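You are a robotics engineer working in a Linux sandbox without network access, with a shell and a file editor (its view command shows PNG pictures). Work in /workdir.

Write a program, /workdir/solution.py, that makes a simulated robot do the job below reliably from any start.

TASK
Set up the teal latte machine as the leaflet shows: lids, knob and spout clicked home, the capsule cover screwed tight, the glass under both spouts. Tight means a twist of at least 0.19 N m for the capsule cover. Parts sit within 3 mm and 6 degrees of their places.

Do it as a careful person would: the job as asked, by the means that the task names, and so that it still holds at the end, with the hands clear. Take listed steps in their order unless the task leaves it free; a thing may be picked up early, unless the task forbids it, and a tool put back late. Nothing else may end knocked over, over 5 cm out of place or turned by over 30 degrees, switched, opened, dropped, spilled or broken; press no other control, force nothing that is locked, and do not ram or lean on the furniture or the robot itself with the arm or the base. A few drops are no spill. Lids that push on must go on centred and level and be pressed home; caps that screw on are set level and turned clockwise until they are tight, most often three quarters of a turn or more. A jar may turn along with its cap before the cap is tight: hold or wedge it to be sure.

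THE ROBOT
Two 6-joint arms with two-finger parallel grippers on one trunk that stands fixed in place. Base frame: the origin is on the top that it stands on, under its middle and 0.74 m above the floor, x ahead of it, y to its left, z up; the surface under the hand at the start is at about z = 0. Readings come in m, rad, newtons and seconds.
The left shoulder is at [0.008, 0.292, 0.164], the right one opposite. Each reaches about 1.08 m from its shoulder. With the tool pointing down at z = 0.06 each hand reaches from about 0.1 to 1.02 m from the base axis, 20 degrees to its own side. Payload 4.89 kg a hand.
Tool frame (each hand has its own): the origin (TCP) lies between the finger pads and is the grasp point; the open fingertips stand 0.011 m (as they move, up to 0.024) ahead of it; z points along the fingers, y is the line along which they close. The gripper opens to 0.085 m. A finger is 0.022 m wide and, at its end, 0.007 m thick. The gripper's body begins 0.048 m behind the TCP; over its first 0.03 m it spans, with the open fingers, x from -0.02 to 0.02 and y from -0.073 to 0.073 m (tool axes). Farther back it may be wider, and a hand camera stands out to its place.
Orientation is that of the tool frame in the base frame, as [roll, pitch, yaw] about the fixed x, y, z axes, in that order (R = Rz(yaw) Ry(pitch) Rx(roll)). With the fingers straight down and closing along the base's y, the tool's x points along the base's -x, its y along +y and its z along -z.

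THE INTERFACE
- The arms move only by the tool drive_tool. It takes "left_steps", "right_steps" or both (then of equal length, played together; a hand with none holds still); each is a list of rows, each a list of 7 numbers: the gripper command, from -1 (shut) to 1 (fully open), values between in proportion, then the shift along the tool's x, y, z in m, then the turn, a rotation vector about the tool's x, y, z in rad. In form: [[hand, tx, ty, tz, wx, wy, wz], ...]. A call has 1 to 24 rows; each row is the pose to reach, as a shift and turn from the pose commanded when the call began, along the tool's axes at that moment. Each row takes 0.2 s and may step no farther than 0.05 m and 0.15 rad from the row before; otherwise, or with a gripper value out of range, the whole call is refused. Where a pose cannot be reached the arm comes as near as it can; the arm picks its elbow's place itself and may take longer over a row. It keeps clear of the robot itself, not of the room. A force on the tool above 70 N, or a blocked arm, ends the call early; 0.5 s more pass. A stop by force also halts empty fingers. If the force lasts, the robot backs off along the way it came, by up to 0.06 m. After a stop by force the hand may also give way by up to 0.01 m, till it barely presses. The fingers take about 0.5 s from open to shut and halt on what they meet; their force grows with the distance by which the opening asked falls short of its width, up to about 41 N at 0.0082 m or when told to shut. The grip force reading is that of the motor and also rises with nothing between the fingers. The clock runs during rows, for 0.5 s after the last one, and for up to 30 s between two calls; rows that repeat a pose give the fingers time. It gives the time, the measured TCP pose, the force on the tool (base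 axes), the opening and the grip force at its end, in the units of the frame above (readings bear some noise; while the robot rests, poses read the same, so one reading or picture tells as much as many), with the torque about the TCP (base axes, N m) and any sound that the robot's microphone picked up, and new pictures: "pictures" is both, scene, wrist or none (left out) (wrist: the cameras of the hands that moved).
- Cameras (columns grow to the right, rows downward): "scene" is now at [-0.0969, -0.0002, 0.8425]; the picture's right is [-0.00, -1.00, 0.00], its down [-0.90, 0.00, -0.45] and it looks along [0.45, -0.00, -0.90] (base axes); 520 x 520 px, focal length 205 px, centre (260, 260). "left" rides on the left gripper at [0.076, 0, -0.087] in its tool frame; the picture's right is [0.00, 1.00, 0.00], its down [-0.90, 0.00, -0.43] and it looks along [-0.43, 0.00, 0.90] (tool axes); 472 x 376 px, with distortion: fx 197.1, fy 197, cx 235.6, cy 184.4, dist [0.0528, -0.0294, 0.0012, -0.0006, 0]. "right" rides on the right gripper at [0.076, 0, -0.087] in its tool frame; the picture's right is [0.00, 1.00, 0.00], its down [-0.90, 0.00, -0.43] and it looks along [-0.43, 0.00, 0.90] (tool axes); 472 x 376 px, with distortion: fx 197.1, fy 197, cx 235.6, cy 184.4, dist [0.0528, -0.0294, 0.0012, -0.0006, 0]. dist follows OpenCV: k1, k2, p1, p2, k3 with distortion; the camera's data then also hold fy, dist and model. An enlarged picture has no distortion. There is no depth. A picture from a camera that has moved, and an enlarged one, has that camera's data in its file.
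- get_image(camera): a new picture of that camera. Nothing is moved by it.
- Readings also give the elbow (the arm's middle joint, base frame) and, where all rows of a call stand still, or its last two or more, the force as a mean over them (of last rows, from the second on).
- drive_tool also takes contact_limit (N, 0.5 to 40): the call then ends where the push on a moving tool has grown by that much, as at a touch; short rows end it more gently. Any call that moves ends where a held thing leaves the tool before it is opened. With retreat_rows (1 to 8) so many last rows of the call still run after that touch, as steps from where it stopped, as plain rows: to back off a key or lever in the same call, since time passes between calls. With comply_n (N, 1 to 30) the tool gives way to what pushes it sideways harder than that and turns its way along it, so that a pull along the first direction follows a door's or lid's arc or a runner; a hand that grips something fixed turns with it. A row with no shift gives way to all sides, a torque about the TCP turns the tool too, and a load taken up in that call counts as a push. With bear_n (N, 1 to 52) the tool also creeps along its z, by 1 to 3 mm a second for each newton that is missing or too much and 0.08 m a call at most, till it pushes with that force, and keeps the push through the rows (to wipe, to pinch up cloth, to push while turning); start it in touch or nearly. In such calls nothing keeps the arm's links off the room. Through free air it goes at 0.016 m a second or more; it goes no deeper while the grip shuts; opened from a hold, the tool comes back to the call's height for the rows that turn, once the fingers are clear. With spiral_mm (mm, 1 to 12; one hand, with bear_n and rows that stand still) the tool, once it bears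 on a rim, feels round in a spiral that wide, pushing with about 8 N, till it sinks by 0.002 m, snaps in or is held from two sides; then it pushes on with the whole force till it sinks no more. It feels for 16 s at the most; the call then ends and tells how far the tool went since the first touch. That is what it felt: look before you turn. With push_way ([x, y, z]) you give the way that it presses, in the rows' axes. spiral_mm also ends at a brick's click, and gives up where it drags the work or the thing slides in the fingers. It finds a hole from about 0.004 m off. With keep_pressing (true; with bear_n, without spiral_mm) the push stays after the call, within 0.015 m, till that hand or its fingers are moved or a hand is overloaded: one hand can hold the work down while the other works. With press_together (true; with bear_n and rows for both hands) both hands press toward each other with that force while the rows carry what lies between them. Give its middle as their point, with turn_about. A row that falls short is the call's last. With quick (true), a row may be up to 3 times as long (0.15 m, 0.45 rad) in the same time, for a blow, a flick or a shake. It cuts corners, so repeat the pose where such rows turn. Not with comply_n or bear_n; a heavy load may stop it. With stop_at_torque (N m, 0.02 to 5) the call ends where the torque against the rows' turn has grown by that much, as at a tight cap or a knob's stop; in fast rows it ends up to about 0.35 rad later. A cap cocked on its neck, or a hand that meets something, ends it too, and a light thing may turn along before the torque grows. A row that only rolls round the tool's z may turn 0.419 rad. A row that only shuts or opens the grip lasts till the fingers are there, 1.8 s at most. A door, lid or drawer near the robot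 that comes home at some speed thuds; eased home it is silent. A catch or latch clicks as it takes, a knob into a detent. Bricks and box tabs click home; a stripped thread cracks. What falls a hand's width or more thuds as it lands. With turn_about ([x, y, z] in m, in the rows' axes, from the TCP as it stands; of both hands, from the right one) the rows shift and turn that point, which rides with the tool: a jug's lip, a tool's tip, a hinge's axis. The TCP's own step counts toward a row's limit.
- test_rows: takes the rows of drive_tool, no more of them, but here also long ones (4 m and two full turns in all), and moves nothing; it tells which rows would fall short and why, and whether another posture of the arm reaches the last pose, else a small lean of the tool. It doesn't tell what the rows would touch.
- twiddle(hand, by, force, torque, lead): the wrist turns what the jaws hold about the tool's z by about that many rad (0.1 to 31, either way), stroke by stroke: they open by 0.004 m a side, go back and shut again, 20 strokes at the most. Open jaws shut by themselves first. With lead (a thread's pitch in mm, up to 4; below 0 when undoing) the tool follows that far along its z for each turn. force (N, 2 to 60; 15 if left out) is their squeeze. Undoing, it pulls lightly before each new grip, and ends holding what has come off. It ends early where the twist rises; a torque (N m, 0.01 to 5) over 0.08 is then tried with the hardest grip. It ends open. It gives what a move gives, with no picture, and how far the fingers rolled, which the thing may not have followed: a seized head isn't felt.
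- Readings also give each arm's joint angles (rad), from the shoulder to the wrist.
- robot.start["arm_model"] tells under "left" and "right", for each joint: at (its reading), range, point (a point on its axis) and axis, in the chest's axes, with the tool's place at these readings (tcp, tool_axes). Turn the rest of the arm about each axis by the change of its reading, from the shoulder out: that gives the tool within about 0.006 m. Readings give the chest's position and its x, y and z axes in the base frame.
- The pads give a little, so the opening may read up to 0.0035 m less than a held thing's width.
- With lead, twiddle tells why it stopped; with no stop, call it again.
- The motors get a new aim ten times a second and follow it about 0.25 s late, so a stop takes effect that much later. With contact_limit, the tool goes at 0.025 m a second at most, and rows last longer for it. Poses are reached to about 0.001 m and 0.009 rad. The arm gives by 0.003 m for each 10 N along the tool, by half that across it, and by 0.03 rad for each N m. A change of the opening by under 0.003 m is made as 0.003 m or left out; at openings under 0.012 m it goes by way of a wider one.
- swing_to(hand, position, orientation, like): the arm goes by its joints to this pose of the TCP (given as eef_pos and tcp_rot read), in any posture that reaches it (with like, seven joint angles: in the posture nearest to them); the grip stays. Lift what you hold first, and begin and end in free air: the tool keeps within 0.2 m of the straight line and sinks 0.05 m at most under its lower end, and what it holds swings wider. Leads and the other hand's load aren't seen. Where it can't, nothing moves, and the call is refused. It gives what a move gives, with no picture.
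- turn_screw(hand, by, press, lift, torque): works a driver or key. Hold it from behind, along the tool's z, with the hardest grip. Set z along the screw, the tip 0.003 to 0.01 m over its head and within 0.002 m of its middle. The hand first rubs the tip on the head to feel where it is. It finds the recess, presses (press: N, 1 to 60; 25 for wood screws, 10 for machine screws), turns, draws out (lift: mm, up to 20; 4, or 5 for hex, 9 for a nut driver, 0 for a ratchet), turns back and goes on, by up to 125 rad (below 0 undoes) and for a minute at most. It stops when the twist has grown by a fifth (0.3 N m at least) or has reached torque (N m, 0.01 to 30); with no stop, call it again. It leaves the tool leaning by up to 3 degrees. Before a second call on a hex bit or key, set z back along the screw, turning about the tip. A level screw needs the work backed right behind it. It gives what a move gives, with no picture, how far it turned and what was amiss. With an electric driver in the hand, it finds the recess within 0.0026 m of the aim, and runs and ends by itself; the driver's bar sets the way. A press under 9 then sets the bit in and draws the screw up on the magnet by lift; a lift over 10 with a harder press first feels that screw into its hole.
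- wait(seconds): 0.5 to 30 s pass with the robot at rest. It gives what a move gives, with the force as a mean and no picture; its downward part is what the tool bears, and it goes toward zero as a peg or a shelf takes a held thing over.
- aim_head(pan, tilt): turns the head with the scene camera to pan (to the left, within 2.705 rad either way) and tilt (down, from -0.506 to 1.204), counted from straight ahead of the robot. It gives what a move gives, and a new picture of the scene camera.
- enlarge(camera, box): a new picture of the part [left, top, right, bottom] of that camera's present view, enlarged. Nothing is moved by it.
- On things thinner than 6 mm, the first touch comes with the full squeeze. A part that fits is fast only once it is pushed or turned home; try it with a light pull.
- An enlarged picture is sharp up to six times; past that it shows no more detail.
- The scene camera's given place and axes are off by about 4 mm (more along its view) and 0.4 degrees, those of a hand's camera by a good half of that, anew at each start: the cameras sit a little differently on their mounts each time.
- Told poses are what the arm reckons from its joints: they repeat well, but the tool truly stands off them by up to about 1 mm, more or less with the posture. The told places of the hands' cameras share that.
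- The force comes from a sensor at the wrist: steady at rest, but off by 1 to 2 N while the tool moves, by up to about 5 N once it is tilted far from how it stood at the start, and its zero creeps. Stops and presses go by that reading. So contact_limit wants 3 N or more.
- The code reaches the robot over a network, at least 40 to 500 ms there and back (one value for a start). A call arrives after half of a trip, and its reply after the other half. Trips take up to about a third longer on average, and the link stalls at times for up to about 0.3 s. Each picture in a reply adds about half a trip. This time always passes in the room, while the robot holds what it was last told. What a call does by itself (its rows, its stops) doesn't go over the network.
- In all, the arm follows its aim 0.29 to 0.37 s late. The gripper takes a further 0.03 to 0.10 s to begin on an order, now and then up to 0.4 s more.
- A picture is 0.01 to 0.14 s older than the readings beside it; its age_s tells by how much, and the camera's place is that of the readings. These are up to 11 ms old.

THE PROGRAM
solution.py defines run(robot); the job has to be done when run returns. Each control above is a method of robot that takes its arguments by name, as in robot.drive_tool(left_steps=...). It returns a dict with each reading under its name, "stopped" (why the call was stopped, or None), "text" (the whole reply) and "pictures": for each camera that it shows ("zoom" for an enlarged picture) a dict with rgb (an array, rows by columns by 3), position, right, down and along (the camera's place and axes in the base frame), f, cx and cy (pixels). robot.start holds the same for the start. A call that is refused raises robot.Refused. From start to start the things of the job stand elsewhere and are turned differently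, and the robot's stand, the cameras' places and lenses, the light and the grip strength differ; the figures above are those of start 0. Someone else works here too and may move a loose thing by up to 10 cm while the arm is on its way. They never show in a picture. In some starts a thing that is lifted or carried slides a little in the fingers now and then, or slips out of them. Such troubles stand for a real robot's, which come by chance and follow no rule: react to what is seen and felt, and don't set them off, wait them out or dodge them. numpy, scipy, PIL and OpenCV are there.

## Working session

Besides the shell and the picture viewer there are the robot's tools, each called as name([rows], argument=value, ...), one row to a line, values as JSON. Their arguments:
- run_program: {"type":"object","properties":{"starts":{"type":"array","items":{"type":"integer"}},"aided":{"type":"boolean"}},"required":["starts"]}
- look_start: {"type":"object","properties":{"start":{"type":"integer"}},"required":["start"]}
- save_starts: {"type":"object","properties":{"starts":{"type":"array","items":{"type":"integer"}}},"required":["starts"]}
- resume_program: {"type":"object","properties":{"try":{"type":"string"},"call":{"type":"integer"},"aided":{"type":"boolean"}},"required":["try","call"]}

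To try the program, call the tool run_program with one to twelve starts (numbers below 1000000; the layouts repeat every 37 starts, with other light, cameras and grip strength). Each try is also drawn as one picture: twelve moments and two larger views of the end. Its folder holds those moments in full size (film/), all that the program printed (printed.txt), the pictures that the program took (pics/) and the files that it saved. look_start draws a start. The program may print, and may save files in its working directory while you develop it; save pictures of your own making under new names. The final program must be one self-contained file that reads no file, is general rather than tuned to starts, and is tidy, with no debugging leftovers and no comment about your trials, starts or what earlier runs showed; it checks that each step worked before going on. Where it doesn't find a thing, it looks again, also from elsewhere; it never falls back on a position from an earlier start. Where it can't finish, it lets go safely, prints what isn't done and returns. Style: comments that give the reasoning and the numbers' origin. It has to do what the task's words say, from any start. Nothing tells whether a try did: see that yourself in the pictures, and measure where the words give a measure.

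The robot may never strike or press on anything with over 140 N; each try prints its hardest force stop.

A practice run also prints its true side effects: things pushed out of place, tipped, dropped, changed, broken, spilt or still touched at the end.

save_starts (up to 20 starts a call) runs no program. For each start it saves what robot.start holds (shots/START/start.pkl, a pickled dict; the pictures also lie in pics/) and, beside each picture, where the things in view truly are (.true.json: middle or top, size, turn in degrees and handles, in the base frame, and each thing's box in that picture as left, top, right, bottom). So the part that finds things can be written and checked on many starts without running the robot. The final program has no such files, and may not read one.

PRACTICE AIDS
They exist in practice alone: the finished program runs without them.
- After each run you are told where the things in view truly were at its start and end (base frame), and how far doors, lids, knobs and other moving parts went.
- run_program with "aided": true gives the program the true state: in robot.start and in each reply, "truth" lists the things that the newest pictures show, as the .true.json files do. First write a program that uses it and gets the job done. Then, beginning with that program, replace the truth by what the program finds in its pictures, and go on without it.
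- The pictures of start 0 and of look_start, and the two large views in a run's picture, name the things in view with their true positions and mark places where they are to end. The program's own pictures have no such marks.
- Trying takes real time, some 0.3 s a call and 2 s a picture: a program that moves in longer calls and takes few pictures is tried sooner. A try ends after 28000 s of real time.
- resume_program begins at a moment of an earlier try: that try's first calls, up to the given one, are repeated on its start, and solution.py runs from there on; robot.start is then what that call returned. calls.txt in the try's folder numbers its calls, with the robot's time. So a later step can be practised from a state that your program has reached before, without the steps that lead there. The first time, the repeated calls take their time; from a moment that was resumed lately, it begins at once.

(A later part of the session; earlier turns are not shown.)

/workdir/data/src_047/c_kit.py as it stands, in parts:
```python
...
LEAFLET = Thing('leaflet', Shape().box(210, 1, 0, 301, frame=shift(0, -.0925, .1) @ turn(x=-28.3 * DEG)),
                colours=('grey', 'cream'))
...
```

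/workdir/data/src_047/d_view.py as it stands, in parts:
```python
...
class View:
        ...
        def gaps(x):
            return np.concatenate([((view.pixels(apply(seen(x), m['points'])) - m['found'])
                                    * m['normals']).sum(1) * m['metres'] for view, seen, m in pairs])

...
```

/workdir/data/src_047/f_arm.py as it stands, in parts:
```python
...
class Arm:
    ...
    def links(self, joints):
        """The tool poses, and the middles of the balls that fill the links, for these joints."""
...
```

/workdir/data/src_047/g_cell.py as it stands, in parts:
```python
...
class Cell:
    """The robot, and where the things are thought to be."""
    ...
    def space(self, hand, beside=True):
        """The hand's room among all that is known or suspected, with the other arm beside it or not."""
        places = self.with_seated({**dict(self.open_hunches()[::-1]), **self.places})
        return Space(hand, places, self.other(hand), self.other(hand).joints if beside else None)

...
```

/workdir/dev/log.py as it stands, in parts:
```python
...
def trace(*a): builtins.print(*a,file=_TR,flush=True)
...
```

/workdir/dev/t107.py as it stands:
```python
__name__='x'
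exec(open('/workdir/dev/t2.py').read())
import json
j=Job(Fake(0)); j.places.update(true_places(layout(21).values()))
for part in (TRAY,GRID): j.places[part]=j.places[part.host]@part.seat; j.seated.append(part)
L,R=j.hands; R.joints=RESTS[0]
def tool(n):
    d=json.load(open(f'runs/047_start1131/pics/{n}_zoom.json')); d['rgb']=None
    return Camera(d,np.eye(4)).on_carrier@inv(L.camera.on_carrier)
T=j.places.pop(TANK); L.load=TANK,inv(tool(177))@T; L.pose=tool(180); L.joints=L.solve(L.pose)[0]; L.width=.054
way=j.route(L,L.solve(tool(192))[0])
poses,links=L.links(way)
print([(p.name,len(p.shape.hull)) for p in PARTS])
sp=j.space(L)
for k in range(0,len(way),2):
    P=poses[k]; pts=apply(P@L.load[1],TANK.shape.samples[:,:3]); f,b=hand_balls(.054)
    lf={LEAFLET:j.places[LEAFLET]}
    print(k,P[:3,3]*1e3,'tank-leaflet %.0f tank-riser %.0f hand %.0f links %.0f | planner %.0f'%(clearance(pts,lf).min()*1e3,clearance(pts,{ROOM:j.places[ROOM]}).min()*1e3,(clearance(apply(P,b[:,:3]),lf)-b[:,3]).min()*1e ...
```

```bash
cd /workdir && python3 dev/t107.py; cat runs/048_start1131/printed.txt; cat runs/047_start1131/printed.txt; cat tools/build.py; cat dev/log.py
```

```text
[('drip tray', 80), ('drip grid', 80), ('water tank', 80), ('tank lid', 80), ('capsule', 80), ('capsule cover', 80), ('milk container', 80), ('frothing lid', 80), ('suction tube', 80), ('froth knob', 80), ('milk spout', 80), ('glass', 80)]
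0 [473.23 253.55 185.33] tank-leaflet 15 tank-riser 5 hand 55 links 101 | planner 4
2 [473.78 253.51 201.18] tank-leaflet 15 tank-riser 5 hand 62 links 107 | planner 4
4 [473.6  253.52 217.23] tank-leaflet 15 tank-riser 5 hand 69 links 114 | planner 4
6 [473.23 253.55 225.33] tank-leaflet 15 tank-riser 5 hand 73 links 118 | planner 5
8 [473.76 253.51 241.22] tank-leaflet 15 tank-riser 16 hand 79 links 125 | planner 15
10 [473.58 253.52 257.26] tank-leaflet 17 tank-riser 32 hand 86 links 132 | planner 19
12 [473.23 253.55 265.33] tank-leaflet 20 tank-riser 40 hand 90 links 136 | planner 20
14 [473.74 253.51 281.26] tank-leaflet 24 tank-riser 56 hand 97 links 144 | planner 23
16 [473.57 253.53 297.29] tank-leaflet 30 tank-riser 72 hand 105 links 154 | planner 28
18 [473.23 253.55 305.33] tank-leaflet 33 tank-riser 80 hand 108 links 159 | planner 31
20 [473.72 253.51 321.3 ] tank-leaflet 39 tank-riser 96 hand 114 links 169 | planner 37
22 [473.56 253.53 337.32] tank-leaflet 45 tank-riser 112 hand 120 links 180 | planner 43
24 [473.23 253.55 345.33] tank-leaflet 48 tank-riser 120 hand 123 links 186 | planner 46
26 [467.29 233.14 329.54] tank-leaflet 32 tank-riser 104 hand 108 links 174 | planner 30
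28 [459.67 213.03 313.75] tank-leaflet 19 tank-riser 88 hand 97 links 166 | planner 18
30 [450.41 193.37 297.99] tank-leaflet 21 tank-riser 72 hand 88 links 162 | planner 20
32 [439.53 174.3  282.29] tank-leaflet 24 tank-riser 56 hand 85 links 163 | planner 23
34 [427.1  155.96 266.67] tank-leaflet 30 tank-riser 41 hand 87 links 166 | planner 29
36 [413.16 138.49 251.16] tank-leaflet 36 tank-riser 30 hand 91 links 172 | planner 29
38 [397.81 122.02 235.8 ] tank-leaflet 47 tank-riser 35 hand 97 links 178 | planner 35
40 [381.11 106.67 220.59] tank-leaflet 65 tank-riser 53 hand 104 links 186 | planner 30
42 [363.18  92.56 205.58] tank-leaflet 86 tank-riser 73 hand 113 links 194 | planner 18
44 [344.12  79.8  190.79] tank-leaflet 107 tank-riser 95 hand 123 links 204 | planner 9
[('tall water tank', [0.414, 0.149, 0.165], -68.0), ('leaflet', [0.582, -0.046, 0.233], -88.0)]
[('tall water tank', [0.414, 0.149, 0.165], -68.0), ('leaflet', [0.582, -0.046, 0.233], -88.0)]
{'time': 319.9, 'left_eef_pos': [0.4138, 0.1491, 0.2234], 'left_tcp_rot': [-3.14, 0.007, 1.951], 'left_contact_force': [0.0, 0.9, -1.0], 'stopped': None}
The froth knob is fast, but the pictures do not show it squarely in its place.
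The latte machine is set up.
import sys,glob
parts=sorted(glob.glob('/workdir/src/*.py'))+['/workdir/dev/%s.py'%n for n in sys.argv[1:]]
open('/workdir/solution.py','w').write(''.join(open(p).read() for p in parts))
compile(open('/workdir/solution.py').read(),'solution.py','exec')
print('built',sum(1 for _ in open('/workdir/solution.py')),'lines')

import pickle, traceback, os, builtins, time as _time
from PIL import Image as _Image
np.set_printoptions(precision=2,suppress=True,linewidth=200)
DEV={'truth':{},'n':0,'log':[],'job':None,'fits':[],'t':0,'notes':[]}
os.makedirs('fits',exist_ok=True)
_TR=open('trace.txt','w')
def trace(*a): builtins.print(*a,file=_TR,flush=True)
def print(*a):
    trace('>>>',*a); builtins.print(f"#{DEV['n']}",*a)
SHAPES={id(t.shape):t for t in TRUE_NAMES.values()}
class _Robot:
    def __init__(s,robot): s.robot=robot; s.start=robot.start; s.Refused=robot.Refused
    def __getattr__(s,control):
        def f(**a):
            DEV['n']+=1; r=getattr(s.robot,control)(**a); DEV['last']=r; return r
        return f
_call=Cell.call
def _logged(self,control,**a):
    DEV['job']=self; DEV['last']=None
    try: return _call(self,control,**a)
    finally:
        if DEV['last']: _note(self,control,a,DEV['last'])
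def _note(self,control,a,r):
    DEV['t']=r.get('time',DEV['t'])
    for t in r.get('truth') or []:
        o=DEV['truth'].get(t['name']); DEV['truth'][t['name']]=t
        th=TRUE_NAMES.get(t['name'])
        if o and th in self.places and th not in self.seated and DEV.get('stage')!='slide_tray' and norm(np.subtract(o['centre'],t['centre']))>.004 and norm(np.subtract(t['centre'][:2],self.places[th][:2,3]))>(.03 if th is SPOUT else .006): print(f"TRUTH MOVED {t['name']} {o['centre']} -> {t['centre']} tilt {t.get('tilt')}")
    if DEV.get('stage') in ('press','let_go','press_with_fingertips') and TUBE in self.seated and KNOB in self.seated and SPOUT not in self.seated:
        tp=true_places(DEV['truth'].values())
        if SPOUT in tp and FROTHING_LID in tp: trace(f"    #{DEV['n']} spoutyaw {DEV['stage']} {wrap(yaw_of(tp[SPOUT])-yaw_of(tp[FROTHING_LID]))/DEG:.0f}", 'fresh' if any(TRUE_NAMES.get(t['name']) is SPOUT for t in r.get('truth') or []) else 'stale')
    extra=[l for l in r['text'].split('\n') if l and not l.startswith(('left_','right_','time','chest','head pan','left:','right:','zoom','scene','left joints allow','right joints allow'))]
    h=[x for x in self.hands if x.side+'_steps' in a or a.get('hand')==x.side]
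    if h and (r['stopped'] or extra or control!='drive_tool' or DEV.get('all')):
        h=h[0]; txt=' | '.join(extra).replace('the force on the tool changed by as much as was asked; the commanded pose now lies on the row\'s line, as far along as the tool got','TOUCH')
        trace(f"    #{DEV['n']} t={r['time']:.0f} {control} {h.side} p={h.pose[:3,3]*1e3} F={h.force} M={np.array(r[h.side+'_moment'])} w={h.width*1e3:.1f} ff={r[h.side+'_finger_force']}", txt[:330])
    for k,p in r['pictures'].items():
        DEV['log'].append(dict(p,n=DEV['n'],kind=k,cam=a.get('camera'),truth=dict(DEV['truth']),seen=[t['name'] for t in r.get('truth') or []],stage=DEV.get('stage'),
            places={t.name:P.copy() for t,P in self.places.items()},seated=[t.name for t in self.seated],scene_mount=self.scene.mount.copy(),
            hunches=[(t.name,P.copy()) for t,P in self.hunches],dropped=[t.name for t in self.dropped],
            hands={x.side:dict(pose=x.pose.copy(),joints=x.joints.copy(),width=x.width,mount=x.camera.mount.copy(),on_carrier=x.camera.on_carrier,load=x.load and (x.load[0].name,x.load[1].copy())) for x in self.hands}))
        DEV['log'][-1]['rgb']=cv2.imencode('.png',p['rgb'])[1]
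Cell.call=_logged
def _vs(thing,T):
    tr=true_places(DEV['truth'].values()).get(thing)
    return '' if tr is None else f"vs truth {(T[:3,3]-tr[:3,3])*1e3} {wrap(yaw_of(T)-yaw_of(tr),thing.period or 1e-9)/DEG:.1f}"
def _save(v,shape,T,label):
    im=v.rgb.copy()
    for p in v.edges(shape,inv(v.pose)@T)[1]: cv2.circle(im,tuple(np.round(p*8).astype(int)),6,(255,0,0),-1,cv2.LINE_AA,3)
    cv2.putText(im,f"{DEV['n']} {label}",(3,14),0,.5,(255,255,0),1,cv2.LINE_AA)
    _Image.fromarray(im).save(f"fits/{DEV['n']:04d}_{label[:-5].replace(' ','_')}.jpg",quality=85)
_refit=refit
def refit(view,shape,pose,spread,*a,**k):
    new,met=_refit(view,shape,pose,spread,*a,**k)
    if not DEV.get('seeking') and DEV.get('stage') in ('measure_seat','calibrate'): DEV['fits'].append((view,shape,pose,new,met))
    return new,met
_seek=seek
def seek(view,shape,pose,*a,**k):
    DEV['seeking']=True
    try: new,met=_seek(view,shape,pose,*a,**k)
    finally: DEV['seeking']=False
    if DEV.get('stage') in ('measure','measure_load','check'): DEV['fits'].append((view,shape,pose,new,met))
    return new,met
_fit=fit
def fit(terms,spread,reaches,start=0.):
    x,met=_fit(terms,spread,reaches,start)
    if spread is AS_A_WHOLE: trace(f"    #{DEV['n']} whole met {met:.2f} x {x/MM_DEG}")
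    return x,met
_cands=candidates
def candidates(rests,views):
    t0=_time.process_time(); out=_cands(rests,views)
    trace(f"    #{DEV['n']} search {len(rests)} rests, {len(views)} views, {_time.process_time()-t0:.1f} s")
    for m,t,T in out[:16]:
        if m>.3: trace(f"        {m:.2f} {t.name} {T[:3,3]*1e3} lean {lean_of(T)/DEG:.0f} {_vs(t,T)}")
    return out
_ident=identify
def identify(view,things,hunch):
    m,t,T=out=_ident(view,things,hunch)
    trace(f"    #{DEV['n']} identify {hunch[0].name} -> {m:.2f} {t.name} {T[:3,3]*1e3} lean {lean_of(T)/DEG:.0f} {_vs(t,T)}")
    _save(view,t.shape,T,f"{t.name} {m:.2f}")
    return out
_rum=rummage
def rummage(views,part,hunch):
    t0=_time.process_time(); m,T=out=_rum(views,part,hunch)
    tr=[t for t in DEV['truth'].values() if TRUE_NAMES.get(t['name']) is part]
    off=f"off {(apply(T,(0,0,part.height/2))-tr[0]['centre'])*1e3} true tilt {tr[0]['tilt']}" if tr else ''
    trace(f"    #{DEV['n']} rummage {part.name} {len(views)} views at {hunch[:3,3]*1e3} -> {m:.2f} lean {lean_of(T)/DEG:.0f} {off} {_time.process_time()-t0:.0f} s")
    DEV['log'][-1]['rummage']=(len(views),part.name,hunch)
    _save(views[0],part.shape,T,f"rum {part.name} {m:.2f}")
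    return out
_judge=judge
def judge(views,thing,pose):
    r=_judge(views,thing,pose)
    if DEV.get('stage')=='review': trace(f"    #{DEV['n']} review {DEV['log'][-1]['cam']} {thing.name} met {r[1]:.2f} moved {norm(r[0][:3,3]-pose[:3,3])*1e3:.1f}", 'DOUBT' if r[1]<.4 or norm(r[0][:3,3]-pose[:3,3])>.005 else '')
    return r
def _flush():
    F=DEV['fits']; DEV['fits']=[]
    for v,shape,pose,new,met in F:
        key=id(shape)
        thing=SHAPES[key]; name=thing.name
        trace(f"    #{DEV['n']} {DEV.get('was')} {name} met {met:.2f} moved {(new[:3,3]-pose[:3,3])*1e3} {rotvec(inv(pose)@new)/DEG}",_vs(thing,new))
        _save(v,shape,new,f"{name} {met:.2f}")
def _wrap(name,announce,flush=False,after=None):
    f=getattr(Job,name,None)
    if f is None: return
    def g(self,*a,**k):
        d=[x.name if isinstance(x,Thing) else x.side if isinstance(x,Hand) else f"{x.part.name} [{x.hand.side} cost {x.cost:.1f} tilt {math.asin(np.clip(x.tool[2,0],-1,1))/-DEG:.0f} w {x.grip.width*1e3:.0f}{' BENCH' if x.spot is not None else ''}]" if isinstance(x,Plan) else '' for x in a]
        if announce: trace(f"#{DEV['n']} t={DEV['t']:.0f} == {name}",*d)
        old=DEV.get('stage'); DEV['stage']=name; was=DEV.get('all')
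        if name in ('press',): DEV['all']=True
        if flush: DEV['fits']=[]
        try: return f(self,*a,**k)
        finally:
            DEV['stage']=old; DEV['all']=was; DEV['was']=name
            if flush: _flush()
            if after: after(self,*a)
    setattr(Job,name,g)
def _short(self,hand,part,goal=None):
    if hand.load and goal is not None: trace(f"    {part.name}: load - goal {(hand.load_pose[:3,3]-goal[:3,3])*1e3} F={hand.force}")
def _cal(self,hand=None):
    c=hand.camera if hand else self.scene
    if MACHINE in self.places: trace('    mount',c.mount[:3]*1e3,c.mount[3:]/DEG,'machine',_vs(MACHINE,self.places[MACHINE]),'leaflet',_vs(LEAFLET,self.places.get(LEAFLET,np.eye(4))))
for _n in ('take','put','finish','set_down','slide_tray','press_with_fingertips','screw','back_off','detour','go_and_see','lose','wind_up','tiles','hand_on','righting','parking'): _wrap(_n,True)
_wrap('calibrate',True,True,after=_cal); _wrap('get_bearings',True,after=_cal)
for _n in ('review','follow_hunches','let_go'): _wrap(_n,False)
for _n in ('measure','measure_load','measure_seat','check'): _wrap(_n,False,True)
for _n in ('insert','press'): _wrap(_n,False,after=_short)
_run=run
def run(robot):
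    for t in robot.start.get('truth') or []: DEV['truth'][t['name']]=t
    try: _run(_Robot(robot))
    except Exception:
        trace(traceback.format_exc()); builtins.print(traceback.format_exc()[-600:])
    pickle.dump(DEV['log'],open('log.pkl','wb'))
    job=DEV['job']
    if DEV['truth']:
        job.call('get_image',camera='scene')
        TP=true_places(DEV['truth'].values()); W={MACHINE:TP[MACHINE]}; bad=[]
        for p in PARTS:
            W[p]=W[p.host]@p.seat; d=inv(W[p])@TP[p]; yaw=wrap(yaw_of(d),p.period if len(p.turns)<3 else 1e-9)/DEG
            trace('final',p.name,d[:3,3]*1e3,round(yaw,1))
            if norm(d[:3,3])>.0025 or abs(yaw)>4: bad.append(f"{p.name} {norm(d[:3,3])*1e3:.1f} mm {yaw:.0f} deg")
        builtins.print('off:',bad if len(bad)<4 else len(bad))
    builtins.print(f"calls {DEV['n']} time {DEV['t']:.0f} cpu {_time.process_time():.0f}")
```

```bash
cd /workdir && cat > dev/routes.py <<'EOF'

_route=Cell.route
def _traced_route(self,hand,joints,patience=200):
    way=_route(self,hand,joints,patience)
    if way is not None and hand.load:
        sp=self.space(hand); g=sp.gaps(way,hand.width,hand.load); P=hand.links(way)[0][:,:3,3]
        trace(f"    #{DEV['n']} route {hand.load[0].name} start gap {g[0]*1e3:.1f} end gap {g[-1]*1e3:.1f} least {g.min()*1e3:.1f} top {P[:,2].max()*1e3:.0f} leaflet {_vs(LEAFLET,self.places[LEAFLET])}")
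    return way
Cell.route=_traced_route
EOF
python3 tools/build.py names log routes
```

```text
built 2810 lines
```

run_program(starts=[1131,1141], aided=true)

```text
start 1131: the program ran to its end; ended at 1019 s after 538 calls; force stops 0; side effects: none; picture: runs/049_start1131/film.png
truly, at the start (base frame, m): teal latte machine middle [0.329, -0.014, 0.092], turned -87.0 degrees; small drip tray middle [0.109, 0.124, 0.012], turned 149.0 degrees; drip grid middle [0.238, 0.256, 0.007], turned -147.0 degrees; tall water tank middle [0.474, 0.252, 0.07], turned -45.0 degrees; purple coffee capsule middle [0.178, 0.021, 0.013], turned 110.0 degrees; short milk container middle [0.394, -0.318, 0.048], turned -19.0 degrees; suction tube middle [0.26, -0.344, 0.069], turned -122.0 degrees; latte glass middle [0.254, 0.416, 0.038], turned -78.0 degrees; water tank lid middle [0.407, 0.391, 0.013], turned 90.0 degrees; capsule cover middle [0.135, -0.075, 0.023], turned -154.0 degrees; frothing lid middle [0.084, -0.252, 0.015], turned -173.0 degrees; froth knob middle [0.105, 0.012, 0.011], turned 68.0 degrees; milk spout middle [0.298, -0.283, 0.038], turned -122.0 degrees; leaflet middle [0.574, -0.02, 0.233], turned -90.0 degrees; letter d middle [0.393, -0.496, 0.038], turned -90.0 degrees; letter e middle [0.393, -0.542, 0.038], turned -90.0 degrees
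truly, at the end (base frame, m): teal latte machine middle [0.329, -0.014, 0.092], turned -87.0 degrees; small drip tray middle [0.284, -0.02, 0.02], turned -87.0 degrees; drip grid middle [0.283, -0.02, 0.033], turned 92.0 degrees; tall water tank middle [0.344, 0.079, 0.082], turned 93.0 degrees; short milk container middle [0.289, -0.111, 0.06], turned -87.0 degrees; suction tube middle [0.294, -0.125, 0.083], turned -11.0 degrees; latte glass middle [0.282, -0.02, 0.078], turned 102.0 degrees; water tank lid middle [0.344, 0.079, 0.159], turned -87.0 degrees; capsule cover middle [0.354, -0.016, 0.198], turned -36.0 degrees; frothing lid middle [0.289, -0.111, 0.116], turned -87.0 degrees; froth knob middle [0.293, -0.125, 0.142], turned 101.0 degrees; milk spout middle [0.273, -0.062, 0.134], turned -86.0 degrees; leaflet middle [0.574, -0.02, 0.233], turned -90.0 degrees; drying block middle [0.284, -0.305, 0.018], turned -122.0 degrees; letter d middle [0.393, -0.496, 0.038], turned -90.0 degrees; letter h middle [0.337, -0.496, 0.038], turned -90.0 degrees
#537 The latte machine is set up.
off: []
calls 538 time 1018 cpu 173

start 1141: the program ran to its end; ended at 1000 s after 547 calls; force stops 0; side effects: none; picture: runs/049_start1141/film.png
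truly, at the start (base frame, m): teal latte machine middle [0.359, -0.071, 0.092], turned -90.0 degrees; small drip tray middle [0.174, 0.032, 0.012], turned -89.0 degrees; drip grid middle [0.081, 0.122, 0.007], turned 176.0 degrees; tall water tank middle [0.457, 0.232, 0.07], turned -104.0 degrees; short milk container middle [0.372, -0.285, 0.048], turned -100.0 degrees; suction tube middle [0.211, -0.21, 0.069], turned -64.0 degrees; latte glass middle [0.146, 0.27, 0.038], turned -114.0 degrees; water tank lid middle [0.26, 0.263, 0.013], turned 175.0 degrees; capsule cover middle [0.087, -0.128, 0.023], turned -32.0 degrees; frothing lid middle [0.338, -0.429, 0.015], turned 84.0 degrees; froth knob middle [0.285, -0.293, 0.011], turned -96.0 degrees; milk spout middle [0.178, -0.145, 0.038], turned -64.0 degrees; leaflet middle [0.573, -0.081, 0.233], turned -90.0 degrees; letter d middle [0.393, -0.546, 0.038], turned -90.0 degrees; letter e middle [0.393, -0.592, 0.038], turned -90.0 degrees; letter f middle [0.393, -0.638, 0.038], turned -90.0 degrees
truly, at the end (base frame, m): teal latte machine middle [0.359, -0.071, 0.092], turned -90.0 degrees; small drip tray middle [0.314, -0.073, 0.02], turned 90.0 degrees; drip grid middle [0.313, -0.073, 0.033], turned -90.0 degrees; tall water tank middle [0.379, 0.02, 0.082], turned -90.0 degrees; short milk container middle [0.314, -0.165, 0.06], turned 90.0 degrees; suction tube middle [0.318, -0.179, 0.083], turned -45.0 degrees; latte glass middle [0.312, -0.073, 0.078], turned 11.0 degrees; water tank lid middle [0.379, 0.02, 0.159], turned -90.0 degrees; capsule cover middle [0.384, -0.074, 0.198], turned 141.0 degrees; frothing lid middle [0.314, -0.165, 0.116], turned -90.0 degrees; froth knob middle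 [0.318, -0.179, 0.142], turned -50.0 degrees; milk spout middle [0.301, -0.115, 0.134], turned -90.0 degrees; leaflet middle [0.573, -0.081, 0.233], turned -90.0 degrees; letter d middle [0.393, -0.546, 0.038], turned -90.0 degrees; letter h middle [0.337, -0.546, 0.038], turned -90.0 degrees
#546 The latte machine is set up.
off: []
calls 547 time 999 cpu 133
```

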